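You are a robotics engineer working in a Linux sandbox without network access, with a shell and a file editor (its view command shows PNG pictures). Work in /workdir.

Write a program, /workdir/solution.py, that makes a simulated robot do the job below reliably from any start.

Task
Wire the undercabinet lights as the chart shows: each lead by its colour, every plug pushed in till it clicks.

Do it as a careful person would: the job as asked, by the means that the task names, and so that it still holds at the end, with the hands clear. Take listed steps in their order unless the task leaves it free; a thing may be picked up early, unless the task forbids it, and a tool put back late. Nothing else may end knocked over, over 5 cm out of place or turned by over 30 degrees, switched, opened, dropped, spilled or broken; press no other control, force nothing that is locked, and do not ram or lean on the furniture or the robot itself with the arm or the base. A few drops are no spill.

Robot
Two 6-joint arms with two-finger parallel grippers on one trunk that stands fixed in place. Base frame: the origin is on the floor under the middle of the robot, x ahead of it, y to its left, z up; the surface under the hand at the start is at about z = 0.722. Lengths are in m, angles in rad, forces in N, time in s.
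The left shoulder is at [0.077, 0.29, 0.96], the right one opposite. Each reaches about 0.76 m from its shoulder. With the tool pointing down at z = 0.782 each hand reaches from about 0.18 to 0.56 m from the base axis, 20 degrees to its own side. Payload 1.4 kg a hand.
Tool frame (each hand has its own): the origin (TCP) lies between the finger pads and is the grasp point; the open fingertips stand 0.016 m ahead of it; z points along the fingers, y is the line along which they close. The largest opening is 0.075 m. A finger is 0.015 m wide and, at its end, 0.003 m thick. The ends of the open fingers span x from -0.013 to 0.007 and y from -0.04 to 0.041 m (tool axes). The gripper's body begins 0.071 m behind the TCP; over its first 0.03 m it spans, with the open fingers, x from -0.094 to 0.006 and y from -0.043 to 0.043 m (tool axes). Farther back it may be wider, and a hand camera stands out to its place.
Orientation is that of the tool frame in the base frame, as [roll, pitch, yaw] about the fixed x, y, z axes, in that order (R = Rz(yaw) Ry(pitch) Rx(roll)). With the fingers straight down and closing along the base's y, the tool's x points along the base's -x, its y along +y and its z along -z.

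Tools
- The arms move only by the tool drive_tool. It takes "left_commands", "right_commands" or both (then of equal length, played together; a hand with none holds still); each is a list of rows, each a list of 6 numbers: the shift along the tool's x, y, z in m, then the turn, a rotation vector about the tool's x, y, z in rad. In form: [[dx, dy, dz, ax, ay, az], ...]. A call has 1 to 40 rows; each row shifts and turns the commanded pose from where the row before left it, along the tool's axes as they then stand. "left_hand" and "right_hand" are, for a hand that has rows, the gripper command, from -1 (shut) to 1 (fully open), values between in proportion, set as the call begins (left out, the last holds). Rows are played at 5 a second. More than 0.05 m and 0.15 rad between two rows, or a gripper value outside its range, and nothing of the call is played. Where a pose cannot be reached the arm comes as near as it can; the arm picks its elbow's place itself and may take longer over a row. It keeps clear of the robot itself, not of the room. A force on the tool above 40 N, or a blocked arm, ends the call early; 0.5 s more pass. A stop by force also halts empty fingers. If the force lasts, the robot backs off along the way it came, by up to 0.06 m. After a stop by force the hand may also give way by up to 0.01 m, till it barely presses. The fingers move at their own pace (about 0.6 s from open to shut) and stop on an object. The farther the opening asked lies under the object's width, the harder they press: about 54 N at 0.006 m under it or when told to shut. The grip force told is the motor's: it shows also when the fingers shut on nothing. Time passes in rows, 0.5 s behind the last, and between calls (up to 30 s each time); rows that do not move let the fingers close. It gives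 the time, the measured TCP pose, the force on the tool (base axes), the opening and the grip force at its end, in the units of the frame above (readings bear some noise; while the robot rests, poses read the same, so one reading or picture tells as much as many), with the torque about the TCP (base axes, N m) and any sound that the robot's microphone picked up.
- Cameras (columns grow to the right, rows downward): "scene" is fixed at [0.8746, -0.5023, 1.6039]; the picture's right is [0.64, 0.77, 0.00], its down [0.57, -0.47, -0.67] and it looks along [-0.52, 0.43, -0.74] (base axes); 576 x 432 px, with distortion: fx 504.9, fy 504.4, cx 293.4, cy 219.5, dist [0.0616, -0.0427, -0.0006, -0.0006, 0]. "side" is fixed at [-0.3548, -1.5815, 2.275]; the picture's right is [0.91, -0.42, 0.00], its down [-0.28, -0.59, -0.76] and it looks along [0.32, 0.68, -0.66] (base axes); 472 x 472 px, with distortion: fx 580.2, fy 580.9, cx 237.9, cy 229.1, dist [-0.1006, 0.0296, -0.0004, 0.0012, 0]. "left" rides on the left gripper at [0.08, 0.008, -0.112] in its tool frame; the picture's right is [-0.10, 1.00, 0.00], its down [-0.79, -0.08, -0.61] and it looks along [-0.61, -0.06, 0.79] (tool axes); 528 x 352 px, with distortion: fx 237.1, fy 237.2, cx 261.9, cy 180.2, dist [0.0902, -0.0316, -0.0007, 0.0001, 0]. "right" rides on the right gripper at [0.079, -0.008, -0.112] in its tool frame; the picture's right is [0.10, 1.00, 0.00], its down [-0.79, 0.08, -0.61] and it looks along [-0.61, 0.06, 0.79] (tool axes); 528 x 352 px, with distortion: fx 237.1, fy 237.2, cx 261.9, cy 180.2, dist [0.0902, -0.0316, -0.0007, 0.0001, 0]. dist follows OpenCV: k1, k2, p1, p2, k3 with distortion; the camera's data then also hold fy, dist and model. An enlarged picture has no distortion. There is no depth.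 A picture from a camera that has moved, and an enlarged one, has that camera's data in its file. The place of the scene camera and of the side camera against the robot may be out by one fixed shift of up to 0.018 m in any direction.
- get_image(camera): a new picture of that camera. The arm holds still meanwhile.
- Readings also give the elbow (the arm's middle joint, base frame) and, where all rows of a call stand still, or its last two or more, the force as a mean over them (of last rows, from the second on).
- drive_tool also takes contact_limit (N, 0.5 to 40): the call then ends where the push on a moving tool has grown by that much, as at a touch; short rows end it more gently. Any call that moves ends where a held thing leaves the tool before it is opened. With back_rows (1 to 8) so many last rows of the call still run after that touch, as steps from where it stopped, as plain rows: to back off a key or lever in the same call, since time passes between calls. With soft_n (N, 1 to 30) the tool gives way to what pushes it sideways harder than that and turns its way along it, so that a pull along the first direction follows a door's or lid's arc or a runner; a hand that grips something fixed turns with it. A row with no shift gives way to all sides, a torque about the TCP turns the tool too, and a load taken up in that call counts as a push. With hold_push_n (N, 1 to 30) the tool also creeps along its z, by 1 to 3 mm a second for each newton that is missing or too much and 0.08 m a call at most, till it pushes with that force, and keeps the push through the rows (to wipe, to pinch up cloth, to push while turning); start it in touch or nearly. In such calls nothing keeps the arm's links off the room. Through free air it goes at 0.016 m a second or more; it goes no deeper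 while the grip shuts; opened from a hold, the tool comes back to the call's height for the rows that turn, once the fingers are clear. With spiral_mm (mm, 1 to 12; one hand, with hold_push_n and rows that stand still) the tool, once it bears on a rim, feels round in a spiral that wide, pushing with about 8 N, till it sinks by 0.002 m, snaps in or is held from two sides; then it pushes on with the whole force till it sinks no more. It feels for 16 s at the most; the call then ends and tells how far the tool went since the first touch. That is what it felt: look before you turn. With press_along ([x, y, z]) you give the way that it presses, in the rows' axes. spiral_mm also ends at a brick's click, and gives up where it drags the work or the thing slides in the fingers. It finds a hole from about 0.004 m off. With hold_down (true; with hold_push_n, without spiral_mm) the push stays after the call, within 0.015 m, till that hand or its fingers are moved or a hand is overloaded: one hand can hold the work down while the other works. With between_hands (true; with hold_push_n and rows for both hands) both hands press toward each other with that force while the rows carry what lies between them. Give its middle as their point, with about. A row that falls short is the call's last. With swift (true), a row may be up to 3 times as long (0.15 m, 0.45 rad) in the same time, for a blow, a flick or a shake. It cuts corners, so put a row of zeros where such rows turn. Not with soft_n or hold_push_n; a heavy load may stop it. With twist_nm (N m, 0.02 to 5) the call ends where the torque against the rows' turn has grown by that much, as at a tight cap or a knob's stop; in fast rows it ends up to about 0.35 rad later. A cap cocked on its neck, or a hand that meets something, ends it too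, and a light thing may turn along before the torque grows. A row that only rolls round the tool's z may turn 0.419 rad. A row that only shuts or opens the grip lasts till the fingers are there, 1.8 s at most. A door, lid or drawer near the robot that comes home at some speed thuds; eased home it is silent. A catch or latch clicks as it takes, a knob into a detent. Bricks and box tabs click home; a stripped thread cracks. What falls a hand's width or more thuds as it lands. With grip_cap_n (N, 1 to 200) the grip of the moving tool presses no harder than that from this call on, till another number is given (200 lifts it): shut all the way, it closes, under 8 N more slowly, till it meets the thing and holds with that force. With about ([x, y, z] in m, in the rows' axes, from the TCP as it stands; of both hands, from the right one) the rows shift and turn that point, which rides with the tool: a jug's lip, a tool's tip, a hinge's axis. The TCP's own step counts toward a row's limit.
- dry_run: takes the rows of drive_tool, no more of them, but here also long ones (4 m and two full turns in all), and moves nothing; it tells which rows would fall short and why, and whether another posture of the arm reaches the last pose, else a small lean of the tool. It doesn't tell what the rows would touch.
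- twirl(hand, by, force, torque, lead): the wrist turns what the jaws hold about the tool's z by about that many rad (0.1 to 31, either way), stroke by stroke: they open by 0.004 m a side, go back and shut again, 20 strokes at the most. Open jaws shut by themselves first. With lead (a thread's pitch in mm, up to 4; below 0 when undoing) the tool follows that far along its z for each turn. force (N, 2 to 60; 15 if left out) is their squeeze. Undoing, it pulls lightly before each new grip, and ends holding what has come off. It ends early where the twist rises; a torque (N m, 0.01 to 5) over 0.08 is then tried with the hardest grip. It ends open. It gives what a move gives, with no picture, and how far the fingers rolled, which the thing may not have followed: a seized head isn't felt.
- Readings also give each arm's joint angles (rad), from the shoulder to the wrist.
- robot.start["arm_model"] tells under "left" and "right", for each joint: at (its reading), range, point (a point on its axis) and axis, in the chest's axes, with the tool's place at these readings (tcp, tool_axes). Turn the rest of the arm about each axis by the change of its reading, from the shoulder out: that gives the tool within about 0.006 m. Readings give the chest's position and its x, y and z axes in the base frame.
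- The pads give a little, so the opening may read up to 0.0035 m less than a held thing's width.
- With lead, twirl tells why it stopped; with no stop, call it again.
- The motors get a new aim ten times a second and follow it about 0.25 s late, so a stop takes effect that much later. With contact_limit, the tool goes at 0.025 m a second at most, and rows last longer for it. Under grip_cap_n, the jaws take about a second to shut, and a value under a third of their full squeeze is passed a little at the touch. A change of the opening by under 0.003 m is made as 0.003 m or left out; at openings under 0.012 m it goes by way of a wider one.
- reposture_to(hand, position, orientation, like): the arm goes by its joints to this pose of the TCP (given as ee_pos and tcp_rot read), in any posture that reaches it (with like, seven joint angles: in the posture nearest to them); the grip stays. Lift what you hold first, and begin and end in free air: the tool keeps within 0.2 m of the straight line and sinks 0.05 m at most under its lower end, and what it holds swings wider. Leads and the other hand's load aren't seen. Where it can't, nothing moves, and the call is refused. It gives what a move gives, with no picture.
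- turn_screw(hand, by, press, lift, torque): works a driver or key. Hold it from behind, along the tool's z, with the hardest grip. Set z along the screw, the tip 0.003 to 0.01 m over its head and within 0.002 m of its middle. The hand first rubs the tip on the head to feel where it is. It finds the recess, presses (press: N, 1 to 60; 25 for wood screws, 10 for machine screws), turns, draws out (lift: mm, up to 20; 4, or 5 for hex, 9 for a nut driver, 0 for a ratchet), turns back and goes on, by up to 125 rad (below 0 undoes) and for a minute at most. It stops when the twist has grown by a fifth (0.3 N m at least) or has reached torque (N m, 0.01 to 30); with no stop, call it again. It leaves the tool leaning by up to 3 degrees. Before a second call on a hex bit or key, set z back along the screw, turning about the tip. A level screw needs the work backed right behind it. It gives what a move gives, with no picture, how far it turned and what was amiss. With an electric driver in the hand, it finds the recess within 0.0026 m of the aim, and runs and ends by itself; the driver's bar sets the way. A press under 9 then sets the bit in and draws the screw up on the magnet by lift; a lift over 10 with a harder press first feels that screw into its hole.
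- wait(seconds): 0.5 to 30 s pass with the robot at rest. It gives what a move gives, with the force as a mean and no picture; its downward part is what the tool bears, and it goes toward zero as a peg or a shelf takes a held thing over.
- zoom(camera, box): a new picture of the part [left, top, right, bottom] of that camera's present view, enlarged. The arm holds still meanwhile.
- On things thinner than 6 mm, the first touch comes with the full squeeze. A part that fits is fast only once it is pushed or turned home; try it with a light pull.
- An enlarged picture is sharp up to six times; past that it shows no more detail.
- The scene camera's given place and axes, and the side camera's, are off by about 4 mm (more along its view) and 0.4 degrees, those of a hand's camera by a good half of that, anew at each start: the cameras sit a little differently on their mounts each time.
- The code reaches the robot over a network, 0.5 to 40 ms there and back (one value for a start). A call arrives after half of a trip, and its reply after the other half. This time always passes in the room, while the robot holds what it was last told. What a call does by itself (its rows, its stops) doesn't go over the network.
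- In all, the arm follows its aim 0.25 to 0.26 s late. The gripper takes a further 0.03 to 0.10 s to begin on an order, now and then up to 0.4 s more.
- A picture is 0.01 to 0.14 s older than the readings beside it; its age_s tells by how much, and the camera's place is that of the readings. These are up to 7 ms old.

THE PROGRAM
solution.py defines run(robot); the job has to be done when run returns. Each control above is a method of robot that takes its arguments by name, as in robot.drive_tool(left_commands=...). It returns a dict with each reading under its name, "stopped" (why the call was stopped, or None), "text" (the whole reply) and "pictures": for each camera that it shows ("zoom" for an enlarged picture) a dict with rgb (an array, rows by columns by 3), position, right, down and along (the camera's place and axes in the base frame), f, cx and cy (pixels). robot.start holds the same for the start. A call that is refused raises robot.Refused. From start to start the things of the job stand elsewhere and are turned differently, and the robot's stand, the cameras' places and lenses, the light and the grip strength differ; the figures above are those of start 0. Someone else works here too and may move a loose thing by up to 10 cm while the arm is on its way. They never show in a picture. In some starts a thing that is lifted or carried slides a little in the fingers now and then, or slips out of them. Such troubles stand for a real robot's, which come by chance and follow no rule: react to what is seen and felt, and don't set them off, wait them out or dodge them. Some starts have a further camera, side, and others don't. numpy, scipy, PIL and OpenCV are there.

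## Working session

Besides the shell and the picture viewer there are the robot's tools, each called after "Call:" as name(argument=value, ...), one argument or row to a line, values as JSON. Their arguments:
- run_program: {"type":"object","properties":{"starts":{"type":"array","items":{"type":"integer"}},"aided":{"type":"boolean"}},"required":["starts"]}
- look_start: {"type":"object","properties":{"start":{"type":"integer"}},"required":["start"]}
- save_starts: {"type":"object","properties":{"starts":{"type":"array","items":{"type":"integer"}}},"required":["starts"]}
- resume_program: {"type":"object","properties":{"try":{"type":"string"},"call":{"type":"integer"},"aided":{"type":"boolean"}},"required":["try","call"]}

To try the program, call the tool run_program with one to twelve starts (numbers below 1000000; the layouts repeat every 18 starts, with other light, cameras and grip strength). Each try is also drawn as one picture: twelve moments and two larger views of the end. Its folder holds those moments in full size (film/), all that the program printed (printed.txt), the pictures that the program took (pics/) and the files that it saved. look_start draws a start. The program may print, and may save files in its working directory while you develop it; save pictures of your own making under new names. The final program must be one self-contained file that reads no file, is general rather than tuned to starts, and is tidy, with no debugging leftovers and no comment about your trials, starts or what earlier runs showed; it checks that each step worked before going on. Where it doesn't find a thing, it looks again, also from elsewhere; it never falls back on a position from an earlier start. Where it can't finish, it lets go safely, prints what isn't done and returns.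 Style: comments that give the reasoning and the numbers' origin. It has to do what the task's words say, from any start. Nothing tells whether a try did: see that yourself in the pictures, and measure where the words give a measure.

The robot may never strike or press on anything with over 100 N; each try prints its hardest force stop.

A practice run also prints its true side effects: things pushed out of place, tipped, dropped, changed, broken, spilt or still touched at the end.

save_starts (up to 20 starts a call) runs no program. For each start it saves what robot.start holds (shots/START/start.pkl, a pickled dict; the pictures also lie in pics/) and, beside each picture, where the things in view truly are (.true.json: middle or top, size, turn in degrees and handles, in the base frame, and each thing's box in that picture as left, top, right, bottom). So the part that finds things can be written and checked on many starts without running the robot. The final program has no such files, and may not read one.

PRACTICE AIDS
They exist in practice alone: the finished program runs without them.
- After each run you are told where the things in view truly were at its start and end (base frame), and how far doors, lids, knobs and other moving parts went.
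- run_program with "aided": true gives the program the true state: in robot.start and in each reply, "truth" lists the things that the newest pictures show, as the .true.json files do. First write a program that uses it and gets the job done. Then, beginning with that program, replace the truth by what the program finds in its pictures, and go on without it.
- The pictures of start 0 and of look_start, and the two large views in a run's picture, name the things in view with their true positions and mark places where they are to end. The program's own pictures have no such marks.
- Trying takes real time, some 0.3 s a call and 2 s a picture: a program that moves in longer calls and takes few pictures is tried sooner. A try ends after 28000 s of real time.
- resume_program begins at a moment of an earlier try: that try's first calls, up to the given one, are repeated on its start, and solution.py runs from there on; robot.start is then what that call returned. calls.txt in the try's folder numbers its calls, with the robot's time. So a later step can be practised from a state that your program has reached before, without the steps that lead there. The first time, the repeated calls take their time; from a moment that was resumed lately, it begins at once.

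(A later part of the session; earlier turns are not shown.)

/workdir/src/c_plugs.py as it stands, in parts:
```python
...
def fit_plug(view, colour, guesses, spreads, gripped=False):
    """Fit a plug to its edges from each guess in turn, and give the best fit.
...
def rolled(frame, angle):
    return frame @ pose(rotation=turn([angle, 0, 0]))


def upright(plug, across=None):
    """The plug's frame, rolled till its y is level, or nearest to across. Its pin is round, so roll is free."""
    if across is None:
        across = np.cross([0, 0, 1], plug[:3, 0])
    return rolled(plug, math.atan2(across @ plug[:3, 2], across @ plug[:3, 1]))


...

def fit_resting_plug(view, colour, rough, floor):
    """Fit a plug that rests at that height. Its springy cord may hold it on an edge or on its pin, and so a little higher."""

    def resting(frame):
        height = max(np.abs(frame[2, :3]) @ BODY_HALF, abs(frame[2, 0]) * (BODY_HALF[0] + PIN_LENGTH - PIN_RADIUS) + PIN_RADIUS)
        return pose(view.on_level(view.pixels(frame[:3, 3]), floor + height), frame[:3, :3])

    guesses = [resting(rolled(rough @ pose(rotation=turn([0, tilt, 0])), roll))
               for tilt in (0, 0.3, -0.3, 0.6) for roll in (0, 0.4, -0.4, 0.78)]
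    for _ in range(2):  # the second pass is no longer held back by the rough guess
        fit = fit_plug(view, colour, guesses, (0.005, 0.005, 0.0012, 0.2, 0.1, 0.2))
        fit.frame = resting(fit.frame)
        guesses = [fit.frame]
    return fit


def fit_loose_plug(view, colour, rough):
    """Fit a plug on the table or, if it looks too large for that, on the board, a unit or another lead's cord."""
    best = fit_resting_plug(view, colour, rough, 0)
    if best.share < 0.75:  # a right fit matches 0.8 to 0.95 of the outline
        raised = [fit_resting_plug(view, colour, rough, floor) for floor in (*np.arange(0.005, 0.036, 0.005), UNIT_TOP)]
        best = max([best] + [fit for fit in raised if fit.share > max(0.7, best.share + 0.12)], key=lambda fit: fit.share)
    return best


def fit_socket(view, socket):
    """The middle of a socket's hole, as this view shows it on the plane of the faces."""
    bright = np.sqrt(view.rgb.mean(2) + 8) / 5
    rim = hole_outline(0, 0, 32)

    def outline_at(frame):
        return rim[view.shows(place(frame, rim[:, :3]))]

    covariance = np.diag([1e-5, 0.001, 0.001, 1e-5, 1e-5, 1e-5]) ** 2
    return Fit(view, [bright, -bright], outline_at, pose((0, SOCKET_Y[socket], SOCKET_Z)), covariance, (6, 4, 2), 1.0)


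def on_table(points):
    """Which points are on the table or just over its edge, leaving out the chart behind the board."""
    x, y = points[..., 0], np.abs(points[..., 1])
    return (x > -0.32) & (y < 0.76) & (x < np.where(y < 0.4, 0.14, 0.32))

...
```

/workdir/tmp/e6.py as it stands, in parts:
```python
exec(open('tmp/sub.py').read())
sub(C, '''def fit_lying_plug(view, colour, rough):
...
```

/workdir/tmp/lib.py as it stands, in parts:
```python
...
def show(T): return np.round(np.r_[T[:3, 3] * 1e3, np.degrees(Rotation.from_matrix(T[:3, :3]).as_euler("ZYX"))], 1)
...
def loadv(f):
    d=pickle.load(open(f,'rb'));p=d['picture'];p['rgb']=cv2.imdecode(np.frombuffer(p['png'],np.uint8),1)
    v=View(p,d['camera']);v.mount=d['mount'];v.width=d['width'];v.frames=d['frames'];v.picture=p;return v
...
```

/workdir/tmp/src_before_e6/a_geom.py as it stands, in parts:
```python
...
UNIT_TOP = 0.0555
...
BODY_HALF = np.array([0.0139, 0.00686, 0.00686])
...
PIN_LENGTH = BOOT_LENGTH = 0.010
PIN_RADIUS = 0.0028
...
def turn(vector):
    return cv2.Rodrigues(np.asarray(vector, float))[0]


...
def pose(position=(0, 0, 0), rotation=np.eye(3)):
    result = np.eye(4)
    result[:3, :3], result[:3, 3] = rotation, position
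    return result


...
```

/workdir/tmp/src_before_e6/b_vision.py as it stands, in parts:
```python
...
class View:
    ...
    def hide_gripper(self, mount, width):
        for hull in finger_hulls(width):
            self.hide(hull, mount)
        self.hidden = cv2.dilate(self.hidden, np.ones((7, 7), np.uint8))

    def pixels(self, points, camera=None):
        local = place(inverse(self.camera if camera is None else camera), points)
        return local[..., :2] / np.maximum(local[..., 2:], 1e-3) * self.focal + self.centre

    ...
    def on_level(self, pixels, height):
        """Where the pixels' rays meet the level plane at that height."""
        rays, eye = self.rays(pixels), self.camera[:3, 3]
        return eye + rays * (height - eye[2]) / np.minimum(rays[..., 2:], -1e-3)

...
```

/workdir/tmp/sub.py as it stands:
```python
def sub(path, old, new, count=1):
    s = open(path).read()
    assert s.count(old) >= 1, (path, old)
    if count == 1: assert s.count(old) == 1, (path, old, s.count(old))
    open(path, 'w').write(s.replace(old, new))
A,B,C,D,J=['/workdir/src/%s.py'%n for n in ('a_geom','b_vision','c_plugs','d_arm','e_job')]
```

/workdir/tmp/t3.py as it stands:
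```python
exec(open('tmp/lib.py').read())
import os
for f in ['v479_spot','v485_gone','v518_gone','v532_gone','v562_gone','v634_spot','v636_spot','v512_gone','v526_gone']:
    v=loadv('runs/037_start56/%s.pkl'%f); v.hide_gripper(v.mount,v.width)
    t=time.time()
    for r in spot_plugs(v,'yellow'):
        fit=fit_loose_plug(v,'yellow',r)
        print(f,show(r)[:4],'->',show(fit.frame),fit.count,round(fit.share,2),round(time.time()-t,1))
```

```bash
cd /workdir && cat > tmp/e7.py <<'EOF'
exec(open('tmp/sub.py').read())
s=open(C).read()
a=s.index('def fit_resting_plug'); b=s.index('def fit_socket')
s=s[:a]+'''def fit_loose_plug(view, colour, rough):
    """Fit a plug that lies about there. Its springy cord may hold it on an edge or on its pin, and so a little higher."""

    def resting(frame, floor):
        height = max(np.abs(frame[2, :3]) @ BODY_HALF, abs(frame[2, 0]) * (BODY_HALF[0] + PIN_LENGTH - PIN_RADIUS) + PIN_RADIUS)
        return pose(view.on_level(view.pixels(frame[:3, 3]), floor + height), frame[:3, :3])

    def fit_from(floor, height_doubt):
        guesses = [resting(rolled(rough @ pose(rotation=turn([0, tilt, 0])), roll), floor)
                   for tilt in (0, 0.3, -0.3, 0.6) for roll in (0, 0.4, -0.4, 0.78)]
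        for _ in range(2):  # the second pass is no longer held back by the rough guess
            fit = fit_plug(view, colour, guesses, (0.005, 0.005, height_doubt, 0.2, 0.1, 0.2))
            fit.frame = fit.frame if floor else resting(fit.frame, 0)
            guesses = [fit.frame]
        return fit

    lying = fit_from(0, 0.0012)
    if lying.share > 0.75:  # a right fit matches 0.8 to 0.95 of the outline
        return lying
    # On another lead's cord, on the board or on a unit, only its size tells how high it is.
    raised = max((fit_from(floor, 0.01) for floor in (0.012, 0.03, UNIT_TOP)), key=lambda fit: fit.share)
    return raised if raised.share > max(0.7, lying.share + 0.12) and raised.frame[2, 3] > lying.frame[2, 3] else lying


'''+s[b:]
open(C,'w').write(s)
EOF
python3 tmp/e7.py; python3 tmp/t3.py; cat > tmp/t4.py <<'EOF'
exec(open('tmp/lib.py').read())
import os,re
from multiprocessing import Pool
def one(a):
    f,c,sh=a
    v=loadv(f); v.hide_gripper(v.mount,v.width)
    old=v.frames[0]
    fit=fit_loose_plug(v,c,upright(pose(v.on_level(v.pixels(old[:3,3]),0.007),old[:3,:3])))
    return f,sh,show(old),show(fit.frame),round(fit.share,2)
jobs=[]
for d in sorted(glob.glob('runs/03[17]_start*')+glob.glob('runs/028_start*')):
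    last={}
    for l in open(d+'/log.txt'):
        m=re.match(r'\[(\d+)\] spot (\w+) .* ([\d.]+)$',l)
        if m: last[int(m.group(1))]=(m.group(2),float(m.group(3)))
    jobs+=[(d+'/v%03d_spot.pkl'%n,c,s) for n,(c,s) in last.items() if 0.3<s<=0.75]
print(len(jobs))
for r in Pool(6).map(one,jobs): print(r[0][5:],*r[1:], '<<<' if r[3][2]-r[2][2]>3 else '')
EOF
python3 tmp/t4.py
```

```text
v479_spot [ -92.  -138.     6.9   45. ] -> [-100.8 -138.9   28.8   43.1    5.8   -7.4] 127 0.92 0.3
v485_gone [ -74.  -104.     6.9   37.5] -> [-104.3 -139.7   28.1   41.8   11.1   -8.7] 136 0.98 0.4
v518_gone [ -80.  -108.     6.9   37.5] -> [-105.4 -139.3   27.4   43.4   11.    -1. ] 141 0.99 0.4
v532_gone [ -84.  -112.     6.9   37.5] -> [-105.1 -138.4   27.8   43.6   10.8   -1.5] 139 0.96 0.4
v562_gone [ -82.  -108.     6.9   37.5] -> [-105.5 -138.4   27.1   44.6   11.4   -0.4] 138 0.97 0.4
v634_spot [ -86.  -114.     6.9   45. ] -> [-105.1 -138.7   27.    44.6   11.4   -0.6] 138 0.95 0.3
v636_spot [ -92.  -124.     6.9   45. ] -> [-105.5 -138.3   27.4   44.3   11.8   -2. ] 132 0.88 0.3
161
028_start1/v134_spot.pkl 0.74 [  -2.5  470.3    7.2 -145.9    0.3   -2.1] [  -2.4  470.4    7.2 -145.9    0.5   -2.1] 0.88 
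028_start1/v137_spot.pkl 0.66 [  -2.7  470.2    7.4 -146.    -1.6   88.9] [  -2.7  470.2    7.3 -145.9    1.    -1.7] 0.81 
028_start1/v161_spot.pkl 0.66 [-105.7   36.     9.8  -48.    11.8    2. ] [-105.7   35.8    9.6  -48.4   12.    -0.1] 0.92 
028_start1/v367_spot.pkl 0.66 [-138.2 -397.9    7.5  170.5   -1.3    2.6] [-138.2 -397.9    7.4  170.4   -1.2    2.5] 0.87 
028_start1/v368_spot.pkl 0.66 [-145.3 -439.     7.4  170.2   -0.8    2.8] [-145.4 -439.     7.5  170.3   -1.5    2.8] 0.82 
028_start1/v370_spot.pkl 0.64 [-146.7 -438.6    7.4  170.3   -1.     2.7] [-146.7 -438.6    7.2  170.2   -0.2    2.6] 0.82 
028_start1/v385_spot.pkl 0.46 [-128.7 -190.6    9.6   98.2  -10.3    3.5] [-128.6 -190.4    9.4   98.    -9.8    2.3] 0.72 
028_start1/v389_spot.pkl 0.7 [ -99.9 -400.2    7.4  -51.2   -0.5   -3.7] [ -99.9 -400.2    7.4  -51.2   -0.6   -3.8] 0.86 
028_start1/v390_spot.pkl 0.42 [-209.2 -290.    19.3  105.9   51.4  -31.5] [-211.6 -288.2   18.   115.8   46.    -4.8] 0.53 
028_start1/v394_spot.pkl 0.73 [-128.6 -191.     9.3   97.4   -8.2    4.6] [-128.6 -191.     9.3   97.5   -8.4    4.4] 0.9 
028_start1/v489_spot.pkl 0.68 [ -99.3 -321.4    7.3  -73.9   -1.1   -1.8] [ -99.3 -321.4    7.4  -74.    -1.2   -1.8] 0.9 
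028_start1/v494_spot.pkl 0.74 [ -99.6 -321.     7.1  -73.8   -0.7   -0.5] [ -99.6 -321.1    7.1  -73.8   -0.6   -0.4] 0.84 
028_start10/v137_spot.pkl 0.68 [-146.7  426.1    7.6  166.7   -3.    -0.2] [-146.7  426.1    7.8  166.7   -4.1   -0.1] 0.82 
028_start10/v138_spot.pkl 0.75 [-137.2  467.     7.8  167.1   -3.4    0.8] [-137.2  466.9    7.9  167.2   -4.     0.7] 0.85 
028_start10/v140_spot.pkl 0.7 [-138.3  467.     7.6  166.6   -2.5   -1.1] [-138.3  467.     7.8  166.7   -3.6   -1.1] 0.91 
028_start10/v158_spot.pkl 0.73 [-74.  234.9   7.7  30.4  -2.5   2. ] [-74.1 234.9   7.8  30.5  -2.9   2.2] 0.85 
028_start10/v164_spot.pkl 0.71 [-77.4  33.4  12.  -40.5  24.3   0.6] [-77.4  33.4  12.  -40.5  24.2   0.7] 0.91 
028_start10/v202_spot.pkl 0.64 [-74.  235.1   7.6  29.9  -1.8   2.3] [-74.2 234.9   8.   30.   -3.7   2.2] 0.85 
028_start10/v207_spot.pkl 0.75 [-75.7 234.5   7.   29.6  -0.3   1. ] [-75.7 234.5   7.1  29.6  -0.4   1. ] 0.88 
028_start10/v377_spot.pkl 0.53 [ -72.6 -375.3    7.6  179.1   -1.     4.8] [ -72.7 -375.3    7.7  178.6    1.2    4.7] 0.73 
028_start10/v378_spot.pkl 0.61 [ -73.6 -417.     7.5  178.8    0.7    4.1] [ -76.1 -417.6   14.   179.    -2.2    2.1] 0.89 <<<
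028_start10/v380_spot.pkl 0.61 [ -75.5 -415.8   10.   179.7  -12.9    1.9] [ -75.1 -415.7    7.4  178.7   -0.9    2.9] 0.76 
028_start10/v397_spot.pkl 0.68 [-105.  -192.8    9.6   77.5   -1.7   63.7] [-105.2 -192.8   10.    78.2   -3.5  -26.9] 0.86 
028_start10/v401_spot.pkl 0.58 [ -88.  -389.4    7.5  -20.1    0.7   -4.3] [ -88.  -389.5    7.6  -20.1    0.9   -4.2] 0.82 
028_start10/v403_spot.pkl 0.75 [-107.  -193.1    9.2   76.9   -0.3  -26.1] [-107.  -193.1    9.2   76.9   -0.1  -26.1] 0.88 
028_start10/v444_spot.pkl 0.7 [-102.  -318.     7.7  -74.9   -2.3   -2.3] [-102.  -317.9    7.7  -75.    -2.4   -2.1] 0.84 
028_start10/v449_spot.pkl 0.71 [-102.  -318.4    7.2  -74.5   -0.9   -1. ] [-102.  -318.4    7.2  -74.4   -0.9   -1. ] 0.91 
028_start11/v139_spot.pkl 0.63 [  -7.   490.4    7.4 -174.4    1.8    0.9] [  -7.1  490.4    7.6 -174.4    2.8    0.9] 0.8 
028_start11/v140_spot.pkl 0.7 [  -2.7  448.8    7.3 -173.9    1.4   -0.8] [  -2.8  448.8    7.4 -173.9    2.    -0.9] 0.86 
028_start11/v142_spot.pkl 0.6 [  -6.6  492.6    8.1 -174.    -5.    -0.8] [  -6.2  492.7    7.1 -173.8   -0.4   -1.2] 0.88 
028_start11/v152_spot.pkl 0.65 [  -6.4  490.4    7.1 -174.3   -0.5    0.9] [  -6.7  490.4    7.5 -174.4    2.3    1. ] 0.82 
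028_start11/v153_spot.pkl 0.7 [  -2.3  448.8    7.3 -173.9    1.1   -1.1] [  -2.4  448.8    7.4 -173.9    1.8   -1.1] 0.88 
028_start11/v165_spot.pkl 0.64 [ -11.9  490.    15.2 -174.6   35.9   -1.3] [ -11.9  490.    15.2 -174.7   36.    -1.1] 0.77 
028_start11/v166_spot.pkl 0.74 [  -2.9  449.     7.3 -173.9    1.5   -0.8] [  -3.   449.     7.5 -173.8    2.1   -1.1] 0.88 
028_start11/v184_spot.pkl 0.69 [-142.5  384.     9.   -94.3    2.4   75.1] [-142.4  384.     8.8  -94.5    1.6  -15.1] 0.88 
028_start11/v216_spot.pkl 0.74 [ -93.5   48.7    8.3 -100.     4.7   -2.8] [ -93.6   48.7    8.3 -100.     4.8   -2.9] 0.87 
028_start11/v217_spot.pkl 0.56 [-114.   253.6    8.2 -145.4    5.3    0.9] [-113.6  253.9    7.2 -145.4    0.9    1.1] 0.81 
028_start11/v262_spot.pkl 0.53 [-123.3  257.6    7.8 -145.5   -3.6    0.3] [-123.1  257.8    7.1 -145.5   -0.4    1.1] 0.76 
028_start11/v267_spot.pkl 0.72 [-123.1  256.9    7.5 -145.7   -2.2   -0.8] [-123.1  257.     7.6 -145.7   -2.6   -0.7] 0.9 
028_start11/v279_spot.pkl 0.75 [-135.3  265.8    7.4  104.1    1.2    2.5] [-135.3  265.8    7.4  104.2    0.9    2.9] 0.87 
028_start11/v461_spot.pkl 0.6 [ -51.  -448.4    7.9 -164.5   -2.3   -4. ] [ -54.2 -448.5   15.6 -164.7   -5.3   -2. ] 0.86 <<<
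028_start11/v462_spot.pkl 0.64 [ -39.8 -488.6    7.6 -163.8    2.    -2.3] [ -39.7 -488.6    7.5 -163.9    1.6   -2.4] 0.76 
028_start11/v464_spot.pkl 0.66 [ -41.  -488.7    9.8 -164.1  -12.     1.7] [ -40.6 -488.5    8.  -164.    -3.7    2.2] 0.86 
028_start11/v485_spot.pkl 0.57 [-106.6 -191.     7.7  110.7   -2.1    3.3] [-106.6 -190.9    7.6  110.5   -1.6    2.6] 0.79 
028_start11/v489_spot.pkl 0.52 [ -71.8 -373.5    7.8  -36.6   -1.2   -5.9] [ -71.7 -373.5    7.8  -36.5   -0.8   -6.3] 0.72 
028_start11/v537_spot.pkl 0.66 [ -82.4 -309.8    7.3  -69.9   -0.6   -2.3] [ -82.4 -309.8    7.3  -69.9   -0.6   -2.2] 0.81 
028_start12/v139_spot.pkl 0.62 [-182.4  450.7    8.4 -152.1    4.7    4. ] [-182.6  450.7    7.2 -152.4   -1.1    0.4] 0.85 
028_start12/v140_spot.pkl 0.74 [-163.5  413.9    9.4 -152.     3.3   18.2] [-163.5  413.7    7.5 -152.9   -1.8   -1.7] 0.9 
028_start12/v390_spot.pkl 0.72 [-113.  -475.8    7.8 -170.2   -2.5   -2.9] [-112.9 -475.8    7.7 -170.2   -2.    -2.9] 0.8 
028_start12/v391_spot.pkl 0.67 [-120.7 -434.7   10.3 -169.5  -13.7   -3.1] [-120.6 -434.7    9.9 -169.7  -11.5   -3.2] 0.83 
028_start12/v393_spot.pkl 0.64 [-113.9 -475.2    7.5 -170.1   -1.2    3.2] [-113.8 -475.2    7.5 -170.2   -1.5    2.3] 0.8 
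028_start12/v410_spot.pkl 0.69 [-106.6 -184.3   12.4   46.9   23.5    5. ] [-106.6 -184.3   12.3   47.    23.5    4.4] 0.87 
028_start12/v414_spot.pkl 0.6 [ -64.4 -399.4    7.6  -15.5   -0.9   -4.4] [ -64.4 -399.4    7.5  -15.4   -0.7   -4.3] 0.78 
028_start12/v458_spot.pkl 0.71 [ -75.  -336.9    7.6  -73.5   -1.9   -2.4] [ -75.  -336.9    7.5  -73.5   -1.7   -2.3] 0.85 
028_start12/v463_spot.pkl 0.57 [ -74.4 -337.     7.1  -73.1   -0.9    0.5] [ -74.4 -337.     7.1  -73.1   -0.9    0.3] 0.76 
028_start13/v133_spot.pkl 0.75 [-18.9 352.3   7.5 179.4  -0.5   4. ] [-18.8 352.4   7.3 179.3  -0.3   3.2] 0.84 
028_start13/v134_spot.pkl 0.73 [-19.3 310.5   7.1 179.1  -0.1   2.3] [-19.3 310.5   7.1 179.    0.1   1.9] 0.87 
028_start13/v201_spot.pkl 0.68 [-83.9 232.    7.2  19.9   0.5  -1.7] [-83.9 232.    7.1  19.8   0.2  -1.6] 0.85 
028_start13/v206_spot.pkl 0.75 [-84.9 231.9   7.   20.1  -0.5   0.3] [-85.  231.9   7.1  20.1  -0.7   0.7] 0.86 
028_start13/v377_spot.pkl 0.74 [ -15.3 -500.6    7.9  165.8    3.6   -1. ] [ -15.3 -500.6    7.8  165.8    3.7   -0.8] 0.84 
028_start13/v378_spot.pkl 0.66 [  -5.1 -460.2    8.1  165.7    3.7    3.2] [  -5.2 -460.2    8.2  165.5    4.6    2.4] 0.8 
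028_start13/v399_spot.pkl 0.73 [-134.  -189.2   11.5   60.5   20.5    2. ] [-134.  -189.2   11.4   60.6   20.2    1.8] 0.84 
028_start13/v403_spot.pkl 0.74 [ -76.7 -389.3    7.3    6.3   -0.3   -2.9] [ -76.7 -389.3    7.2    6.2   -0.2   -2.8] 0.89 
028_start13/v444_spot.pkl 0.72 [ -85.6 -329.     7.4  -74.2   -1.8   -1.1] [ -85.6 -329.     7.4  -74.2   -1.8   -1. ] 0.9 
028_start14/v139_spot.pkl 0.73 [-108.4  427.2    7.7 -167.3   -2.9   -1.5] [-108.4  427.2    7.7 -167.3   -2.6   -1.4] 0.89 
028_start14/v261_spot.pkl 0.75 [-97.8 242.4   7.6  36.2  -2.7   0.6] [-97.9 242.3   7.8  36.2  -3.8   0.5] 0.94 
028_start14/v266_spot.pkl 0.72 [-99.8 241.5   7.   35.9  -0.5  -0.3] [-99.8 241.5   7.1  35.9  -0.6  -0.5] 0.87 
028_start14/v439_spot.pkl 0.56 [  -0.2 -470.9    8.5  178.5    5.4   -3.1] [  -0.3 -470.9    8.7  178.5    6.4   -3.1] 0.73 
028_start14/v440_spot.pkl 0.61 [   1.1 -429.2    8.5   -1.8    5.6   -2.8] [   1.3 -429.2    8.2   -2.     3.9   -3.1] 0.67 
028_start14/v442_spot.pkl 0.67 [   0.1 -427.3    7.5  177.4    1.6    2.1] [   0.3 -427.3    7.3  177.5    0.9    1.8] 0.89 
028_start14/v452_spot.pkl 0.41 [   0.4 -470.8    7.8   -2.     2.1    3.6] [  -1.2 -470.6   10.1   -1.6  -12.7    2.7] 0.69 
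028_start14/v456_spot.pkl 0.66 [   0.9 -429.2    7.8  178.5    2.5   -2.8] [   0.9 -429.2    7.8  178.5    2.8   -2.6] 0.84 
028_start14/v457_spot.pkl 0.64 [  -0.8 -470.9    7.9  178.2    2.2   -4.2] [  -0.9 -470.9    7.9  178.7    2.8   -3.5] 0.85 
028_start14/v459_spot.pkl 0.53 [  -0.4 -471.6    9.1  177.8   -8.5    2.2] [   0.  -471.6    7.6  177.4   -1.6    2.8] 0.74 
028_start14/v478_spot.pkl 0.68 [-104.6 -193.3    9.4   76.4   -1.2   65. ] [-104.7 -193.2    9.7   76.8   -2.3  -25.4] 0.88 
028_start14/v482_spot.pkl 0.66 [ -92.6 -393.6    7.3  -21.5   -0.2   -3.7] [ -92.6 -393.6    7.3  -21.4    0.1   -3.8] 0.82 
028_start14/v484_spot.pkl 0.72 [-106.7 -193.4    9.1   76.2   -0.1  -24.5] [-106.7 -193.5    9.1   76.2   -0.1  -24.6] 0.86 
028_start14/v523_spot.pkl 0.69 [-108.3 -315.8    7.3  -75.7   -0.8   -2.3] [-108.4 -315.7    7.4  -75.9   -1.5   -1.8] 0.81 
028_start14/v528_spot.pkl 0.69 [-108.  -315.3    7.1  -75.6   -0.8   -0.8] [-108.  -315.3    7.1  -75.5   -0.7   -0.8] 0.83 
028_start2/v139_spot.pkl 0.75 [ -99.8  503.     7.4 -176.4   -1.8   -0.8] [ -99.8  503.     7.5 -176.4   -2.2   -0.7] 0.9 
028_start2/v263_spot.pkl 0.72 [-152.4 -239.6    8.   146.2   -3.1    3.1] [-152.5 -239.6    8.1  146.1   -3.8    3.1] 0.81 
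028_start2/v384_spot.pkl 0.69 [-156.  -423.4    7.5 -164.6   -1.5    2.3] [-156.  -423.4    7.4 -164.7   -1.3    2.1] 0.85 
028_start2/v385_spot.pkl 0.71 [-145.  -463.7    7.4 -164.9   -0.8   -3. ] [-145.  -463.7    7.4 -164.8   -0.9   -2.8] 0.87 
028_start2/v387_spot.pkl 0.69 [-146.5 -463.8    7.5 -164.6   -1.4    2.4] [-146.6 -463.8    7.6 -164.6   -1.8    2.4] 0.87 
028_start2/v402_spot.pkl 0.69 [-130.6 -187.9   11.4   51.1   18.5    4.6] [-130.8 -187.8   11.9   49.8   22.2    2.6] 0.9 
028_start2/v406_spot.pkl 0.69 [ -66.2 -383.9    7.4   -1.7   -0.6   -3.2] [ -66.3 -383.9    7.5   -1.8   -1.1   -3.1] 0.84 
028_start2/v447_spot.pkl 0.72 [ -75.1 -338.5    7.6  -74.9   -2.2   -1.6] [ -75.1 -338.5    7.6  -74.9   -2.1   -1.6] 0.92 
028_start21/v132_spot.pkl 0.7 [-146.3  437.2    7.6  153.4   -2.6    1. ] [-146.3  437.3    7.7  153.4   -3.1    0.9] 0.84 
028_start21/v366_spot.pkl 0.55 [  -7.3 -387.9    8.3 -177.2    4.6    3. ] [  -7.1 -387.8    8.1 -177.     3.4    3.2] 0.8 
028_start21/v370_spot.pkl 0.68 [  -4.5 -429.2    7.7 -175.6    2.2   -2.6] [  -4.5 -429.2    7.8 -175.5    2.9   -2.4] 0.84 
028_start21/v372_spot.pkl 0.73 [  -4.6 -430.7    7.3 -176.5   -0.6    2.2] [  -4.5 -430.7    7.3 -176.5   -0.8    1.9] 0.88 
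028_start21/v387_spot.pkl 0.74 [-111.  -181.6   12.    54.6   21.8    4.5] [-111.  -181.6   12.    54.6   22.     4.1] 0.82 
028_start21/v391_spot.pkl 0.54 [ -72.7 -378.1    7.5  -11.8    0.3   -4.9] [ -72.7 -378.2    7.6  -12.1   -0.9   -4.9] 0.82 
028_start21/v393_spot.pkl 0.67 [-111.4 -181.7   11.7   53.9   22.    -1.5] [-111.5 -181.7   11.8   53.9   22.1   -1.6] 0.86 
028_start21/v434_spot.pkl 0.61 [ -83.  -327.     7.6  -72.7   -2.1   -1.8] [ -83.1 -327.     7.6  -72.8   -2.4   -1.7] 0.82 
028_start21/v439_spot.pkl 0.65 [ -83.7 -327.1    7.2  -72.2   -1.    -1. ] [ -83.7 -327.1    7.2  -72.1   -0.9   -0.9] 0.82 
028_start5/v144_spot.pkl 0.56 [-50.4 439.1   7.3 165.9   1.5   0.2] [-50.4 439.1   7.3 165.9   1.8   0.2] 0.81 
028_start5/v145_spot.pkl 0.71 [-40.3 479.7   7.4 165.9   1.4   1.8] [-40.2 479.7   7.3 166.    1.1   1.7] 0.91 
028_start5/v166_spot.pkl 0.73 [-91.8 275.3   7.1  71.1   0.2   1.7] [-91.9 275.3   7.2  71.1   0.5   1.9] 0.95 
028_start5/v212_spot.pkl 0.73 [-85.6 255.    7.2  58.5  -0.5   1.8] [-85.6 255.    7.3  58.6  -0.7   1.9] 0.87 
028_start5/v399_spot.pkl 0.72 [-174.7 -428.1    7.4 -170.    -0.8   -2.7] [-174.7 -428.2    7.3 -170.    -0.7   -2.5] 0.81 
028_start5/v400_spot.pkl 0.7 [-183.5 -400.6    7.3 -167.4   -0.5   -3. ] [-183.6 -400.5    7.4 -167.5   -1.    -2.8] 0.89 
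028_start5/v402_spot.pkl 0.68 [-176.6 -429.2   10.4 -170.   -15.3    1.1] [-176.3 -429.1    8.6 -169.9   -6.4    2. ] 0.89 
028_start5/v463_spot.pkl 0.74 [-129.  -341.5    7.3  -89.    -1.5   -1. ] [-129.  -341.4    7.4  -89.1   -1.8   -0.9] 0.87 
028_start7/v147_spot.pkl 0.73 [ -59.9  476.1    7.  -171.7   -0.1   -1.5] [ -59.9  476.1    7.2 -171.6   -0.9   -1.5] 0.89 
028_start7/v148_spot.pkl 0.75 [ -54.4  434.7    7.9 -172.3   -3.8   -1.2] [ -54.   434.7    7.2 -172.    -0.7   -1.5] 0.86 
028_start7/v165_spot.pkl 0.67 [-106.2   39.8    7.3  -89.4    1.4   -0.9] [-106.2   39.8    7.2  -89.6    1.    -1.1] 0.92 
028_start7/v394_spot.pkl 0.75 [-214.3 -414.5    7.4  171.7   -0.8   -2.6] [-214.3 -414.4    7.4  171.6   -1.1   -2.3] 0.9 
028_start7/v396_spot.pkl 0.63 [-216.6 -415.3    9.9  171.6  -12.4    2.2] [-216.1 -415.2    7.3  171.7    1.6   -0.1] 0.78 
028_start7/v420_spot.pkl 0.72 [ -89.3 -381.8   13.3  116.6   29.1    5.1] [ -89.3 -381.8   13.4  116.1   30.1    3.4] 0.91 
028_start7/v446_spot.pkl 0.54 [ 319.7 -703.6   11.6   -3.3   12.1   68.7] [ 301.  -701.6   19.3  -23.6   51.4  -34.2] 0.64 <<<
028_start7/v458_spot.pkl 0.74 [-100.1 -472.2    7.6  103.2   -1.6    2.5] [-100.1 -472.2    7.3  103.    -0.9    2.3] 0.87 
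028_start7/v459_spot.pkl 0.72 [-135.2 -505.     9.1 -177.9   -0.    25. ] [-135.2 -505.     9.2 -177.9   -0.2   25. ] 0.86 
028_start7/v461_spot.pkl 0.7 [-136.6 -505.9    9.6 -177.6   -1.6   26.8] [-136.6 -505.9    9.6 -177.6   -1.8   26.8] 0.88 
028_start7/v531_spot.pkl 0.72 [-148.1 -288.3    7.3  -78.9   -0.7   -2.1] [-148.1 -288.2    7.4  -79.    -1.4   -1.7] 0.86 
028_start8/v148_spot.pkl 0.7 [ -9.2 396.3   7.3 168.5   2.   -0.2] [ -9.3 396.4   7.5 168.5   2.4  -0.3] 0.84 
028_start8/v218_spot.pkl 0.69 [-76.2 225.4   7.   31.1  -0.3   0.3] [-76.2 225.4   7.1  31.1  -0.5   0.9] 0.81 
028_start8/v349_spot.pkl 0.72 [ -77.6 -287.     7.   -30.5    0.3   -0.3] [ -77.7 -287.     7.3  -30.7    1.    -1.5] 0.76 
028_start8/v397_spot.pkl 0.68 [-178.7 -448.8    7.4 -155.4   -1.4   -2. ] [-178.7 -448.8    7.4 -155.3   -1.2   -1.9] 0.85 
028_start8/v403_spot.pkl 0.73 [-181.3 -449.9    7.1 -155.6   -0.4    1.3] [-181.3 -449.9    7.2 -155.6   -0.6    1.3] 0.84 
028_start8/v424_spot.pkl 0.73 [ -53.7 -431.8    7.4  -12.2   -0.8   -2.7] [ -53.7 -431.8    7.4  -12.2   -0.9   -2.4] 0.87 
028_start8/v468_spot.pkl 0.71 [ -66.  -306.3    7.3  -61.3   -1.    -1.5] [ -66.  -306.3    7.3  -61.3   -1.3   -1.4] 0.91 
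028_start9/v147_spot.pkl 0.75 [-183.5  416.2    7.4 -151.4   -1.7    1.6] [-183.5  416.2    7.5 -151.4   -2.     1.2] 0.84 
028_start9/v217_spot.pkl 0.73 [-85.3 231.2   7.6  23.3   2.3  -1.4] [-85.2 231.3   7.3  23.1  -0.9  -1.7] 0.86 
028_start9/v222_spot.pkl 0.73 [-86.3 231.2   7.1  23.4  -0.6   0.9] [-86.3 231.1   7.1  23.5  -0.6   1.2] 0.86 
028_start9/v391_spot.pkl 0.63 [-178.8 -402.2    7.3  145.3    0.5    3. ] [-178.8 -402.2    7.3  145.3    0.4    2.8] 0.78 
028_start9/v395_spot.pkl 0.64 [-203.2 -435.8    8.1  144.8   -3.9   -2.8] [-203.2 -435.8    7.9  144.9   -3.1   -2.8] 0.79 
028_start9/v397_spot.pkl 0.55 [-204.2 -435.7    7.6  145.2    1.4    3.3] [-204.1 -435.8    7.3  145.2   -0.1    3.5] 0.76 
028_start9/v413_spot.pkl 0.64 [-132.  -186.    11.    53.3   16.8    4.2] [-132.  -186.    11.    53.4   16.5    3.9] 0.75 
028_start9/v417_spot.pkl 0.75 [-101.5 -391.     7.4  -26.    -0.4   -3.7] [-101.6 -391.1    7.6  -26.2   -1.    -4.1] 0.88 
028_start9/v419_spot.pkl 0.71 [-133.6 -186.5   10.9   52.7   16.9   -2.9] [-133.6 -186.5   10.9   52.7   16.9   -2.8] 0.84 
028_start9/v462_spot.pkl 0.65 [-111.  -324.4    7.   -77.9   -0.7    0.1] [-111.1 -324.3    7.1  -78.    -0.7   -0.9] 0.83 
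031_start36/v387_spot.pkl 0.73 [-206.2 -447.7    7.8  161.4   -2.3    3.9] [-206.2 -447.7    7.7  161.5   -1.6    3.7] 0.82 
031_start42/v203_spot.pkl 0.75 [-85.1 296.7   7.3  34.2  -1.4  -1.1] [-85.  296.7   7.1  34.3  -0.4  -1.1] 0.86 
031_start42/v409_spot.pkl 0.68 [-128.9 -483.     8.2  175.    -3.3    5. ] [-130.3 -483.1   14.8  174.7    1.3    2.3] 0.8 <<<
031_start47/v139_spot.pkl 0.72 [  -5.5  493.8    8.  -173.9   -3.9   -2.1] [  -5.2  493.8    7.4 -174.1   -2.2   -0.5] 0.79 
031_start47/v141_spot.pkl 0.74 [  -6.4  494.     7.2 -173.8    0.7   -1.8] [  -6.3  494.     7.1 -173.8    0.2   -1.7] 0.78 
031_start48/v135_spot.pkl 0.66 [-182.6  450.8    8.1 -152.4    2.3    6.2] [-182.8  450.9    7.3 -152.3   -1.5   -1. ] 0.79 
031_start48/v386_spot.pkl 0.74 [-113.5 -475.4    7.8 -170.    -2.6    2.8] [-113.5 -475.4    7.8 -170.    -2.8    2.7] 0.79 
031_start51/v398_spot.pkl 0.33 [   4.5 -357.    19.8  -72.1   53.7   12.2] [   4.7 -356.2   20.5  -81.1   57.2  -10.6] 0.32 
031_start52/v388_spot.pkl 0.72 [   0.2 -497.     7.6 -158.2    1.    -4.1] [   0.1 -497.     7.7 -158.1    1.3   -4.1] 0.7 
031_start52/v389_spot.pkl 0.74 [ -20.9 -458.4   18.1 -146.6   46.3   28.6] [ -15.4 -458.1    7.8 -158.2    2.    -4.1] 0.66 
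037_start54/v412_spot.pkl 0.72 [-206.7 -445.9    7.6  160.8   -1.5   -3.4] [-207.4 -444.7   12.   160.9   -1.2   -2. ] 0.85 <<<
037_start54/v414_spot.pkl 0.69 [-208.2 -448.     7.9  161.3   -2.1    4.8] [-208.5 -448.    10.6  161.3   -0.9    3.7] 0.83 
037_start55/v451_spot.pkl 0.75 [-138.  -398.1    7.5  170.5   -1.4    2.4] [-137.9 -398.1    7.4  170.5   -1.1    2.4] 0.79 
037_start56/v479_spot.pkl 0.72 [ -92.5 -137.5   10.1   47.9  -13.6   -1. ] [-100.7 -138.9   28.7   43.1    5.6   -7.3] 0.93 <<<
037_start56/v492_spot.pkl 0.74 [ -92.4 -137.7    9.7   47.7  -12.2   -0.8] [-101.  -139.    29.5   42.5    8.2   -7.6] 0.94 <<<
037_start56/v511_spot.pkl 0.73 [ -94.6 -136.9    8.8   47.3   -3.9    8.9] [-103.5 -138.3   30.4   43.8   11.2   -0.8] 0.93 <<<
037_start56/v525_spot.pkl 0.67 [ -94.5 -137.2    8.4   46.     2.7    8.4] [-103.3 -138.4   30.3   43.9   10.8   -0.6] 0.92 <<<
037_start56/v526_spot.pkl 0.31 [-194.2 -331.     9.   -29.5   -1.4  -18.5] [-191.7 -332.5    9.1  -30.2    1.4  -19.3] 0.33 
037_start56/v539_spot.pkl 0.66 [ -94.5 -137.1    8.2   46.2    1.8    8.6] [-103.4 -138.3   30.3   43.8   11.5   -0.7] 0.92 <<<
037_start56/v556_spot.pkl 0.71 [ -95.4 -136.3    8.4   48.5   -1.9   10.1] [-103.9 -137.4   29.3   45.1   11.2    0.3] 0.96 <<<
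037_start56/v569_spot.pkl 0.68 [ -95.7 -136.1    8.1   48.2   -0.4   10.4] [ -96.  -136.1    8.7   48.8   -2.9   10.2] 0.75 
037_start56/v628_spot.pkl 0.72 [ -95.6 -136.3    8.6   47.2    3.1    9.4] [-104.  -137.4   29.5   45.    11.5    0.3] 0.94 <<<
037_start56/v634_spot.pkl 0.57 [ -91.2 -120.7   10.5   43.7    6.3  -24.4] [-105.1 -138.8   27.1   44.6   11.4   -0.6] 0.94 <<<
037_start56/v636_spot.pkl 0.58 [ -92.1 -124.     9.3   44.7    1.4   22.3] [-105.4 -138.    27.1   44.6   11.8   -0.8] 0.92 <<<
037_start59/v486_spot.pkl 0.62 [-158.  -387.6    7.6   43.9   -2.9   -0.2] [-159.2 -387.2   12.1   45.   -15.3  -18.8] 0.56 <<<
037_start59/v490_spot.pkl 0.75 [-159.1 -378.1    7.3  -45.    -0.2   -3.6] [-159.1 -378.1    7.3  -45.    -0.2   -3.6] 0.71 
037_start63/v329_spot.pkl 0.75 [ -88.3 -309.2    6.9  -34.6    0.    -0.3] [ -88.3 -309.2    6.9  -34.7    0.1   -0.3] 0.79 
037_start69/v417_spot.pkl 0.34 [ -21.4 -355.9   11.8  152.4  -16.4   13.2] [ -21.8 -355.8   11.4  152.9  -14.2   12.8] 0.34 
037_start69/v501_spot.pkl 0.74 [ -95.4 -197.8    7.2   88.5   -0.6   -1.7] [ -95.4 -197.7    7.2   88.5   -0.5   -1.6] 0.76 
```

```bash
cd /workdir && ls && ls src dev && wc -l src/* && cat dev/build.sh && grep -n "def fit_loose_plug" -A60 src/c_plugs.py
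```

```text
__pycache__
dev
pics
runs
shots
solution.py
src
start0
tmp
dev:
base0.py
base1.py
build.sh
dbg.py
e_job_v1.py
e_job_v2.py
inject.py
latch.py
peek.py
peek2.py
peek3.py
probe.py
resume.py
swingtest.py
track0.py
x1.py
x2.py
x3.py
x4.py
x5.py
x6.py
xc.py
xr.py
y1.py

src:
a_geom.py
b_vision.py
c_plugs.py
d_arm.py
e_job.py
  118 src/a_geom.py
  299 src/b_vision.py
  242 src/c_plugs.py
  322 src/d_arm.py
  709 src/e_job.py
 1690 total
#!/bin/bash
# usage: build.sh extra files...   (concatenates the library and the given files into solution.py)
cd /workdir; cat src/a_geom.py src/b_vision.py src/c_plugs.py src/d_arm.py src/e_job.py "$@" > solution.py; python3 -m py_compile solution.py && wc -l solution.py
110:def fit_loose_plug(view, colour, rough):
111-    """Fit a plug that lies about there. Its springy cord may hold it on an edge or on its pin, and so a little higher."""
112-
113-    def resting(frame, floor):
114-        height = max(np.abs(frame[2, :3]) @ BODY_HALF, abs(frame[2, 0]) * (BODY_HALF[0] + PIN_LENGTH - PIN_RADIUS) + PIN_RADIUS)
115-        return pose(view.on_level(view.pixels(frame[:3, 3]), floor + height), frame[:3, :3])
116-
117-    def fit_from(floor, height_doubt):
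118-        guesses = [resting(rolled(rough @ pose(rotation=turn([0, tilt, 0])), roll), floor)
119-                   for tilt in (0, 0.3, -0.3, 0.6) for roll in (0, 0.4, -0.4, 0.78)]
120-        for _ in range(2):  # the second pass is no longer held back by the rough guess
121-            fit = fit_plug(view, colour, guesses, (0.005, 0.005, height_doubt, 0.2, 0.1, 0.2))
122-            fit.frame = fit.frame if floor else resting(fit.frame, 0)
123-            guesses = [fit.frame]
124-        return fit
125-
126-    lying = fit_from(0, 0.0012)
127-    if lying.share > 0.75:  # a right fit matches 0.8 to 0.95 of the outline
128-        return lying
129-    # On another lead's cord, on the board or on a unit, only its size tells how high it is.
130-    raised = max((fit_from(floor, 0.01) for floor in (0.012, 0.03, UNIT_TOP)), key=lambda fit: fit.share)
131-    return raised if raised.share > max(0.7, lying.share + 0.12) and raised.frame[2, 3] > lying.frame[2, 3] else lying
132-
133-
134-def fit_socket(view, socket):
135-    """The middle of a socket's hole, as this view shows it on the plane of the faces."""
136-    bright = np.sqrt(view.rgb.mean(2) + 8) / 5
137-    rim = hole_outline(0, 0, 32)
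138-
139-    def outline_at(frame):
140-        return rim[view.shows(place(frame, rim[:, :3]))]
141-
142-    covariance = np.diag([1e-5, 0.001, 0.001, 1e-5, 1e-5, 1e-5]) ** 2
143-    return Fit(view, [bright, -bright], outline_at, pose((0, SOCKET_Y[socket], SOCKET_Z)), covariance, (6, 4, 2), 1.0)
144-
145-
146-def on_table(points):
147-    """Which points are on the table or just over its edge, leaving out the chart behind the board."""
148-    x, y = points[..., 0], np.abs(points[..., 1])
149-    return (x > -0.32) & (y < 0.76) & (x < np.where(y < 0.4, 0.14, 0.32))
150-
151-
152-def coloured_points(view):
153-    """For each colour, the points (x, y) of the bare table that it covers in the view, on a 2 mm grid."""
154-    points = {}
155-    for colour, mask in colour_masks(view.rgb).items():
156-        mask = cv2.morphologyEx(np.uint8(mask & (view.hidden == 0)), cv2.MORPH_OPEN, np.ones((2, 2), np.uint8))
157-        spots = view.on_level(np.argwhere(mask)[:, ::-1], CORD_RADIUS)
158-        spots = spots[on_table(spots) & (gap_to_box(spots, *BOXES[BOARD][:2]) > 0)]
159-        points[colour] = np.unique(np.round(spots[:, :2] / 0.002), axis=0) * 0.002
160-    return points
161-
162-
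163-def spot_plugs(view, colour):
164-    """Rough poses of the plugs of that colour that lie on the table, the best first.
165-
166-    A pose is good if the body's corners and edges all fall on the colour, the boot falls on black and
167-    the colour goes on behind the boot.
168-    """
169-    height, mask = BODY_HALF[2], np.uint8(colour_masks(view.rgb)[colour] & (view.hidden == 0))
170-    thickness = cv2.distanceTransform(mask, cv2.DIST_L2, 5)
```

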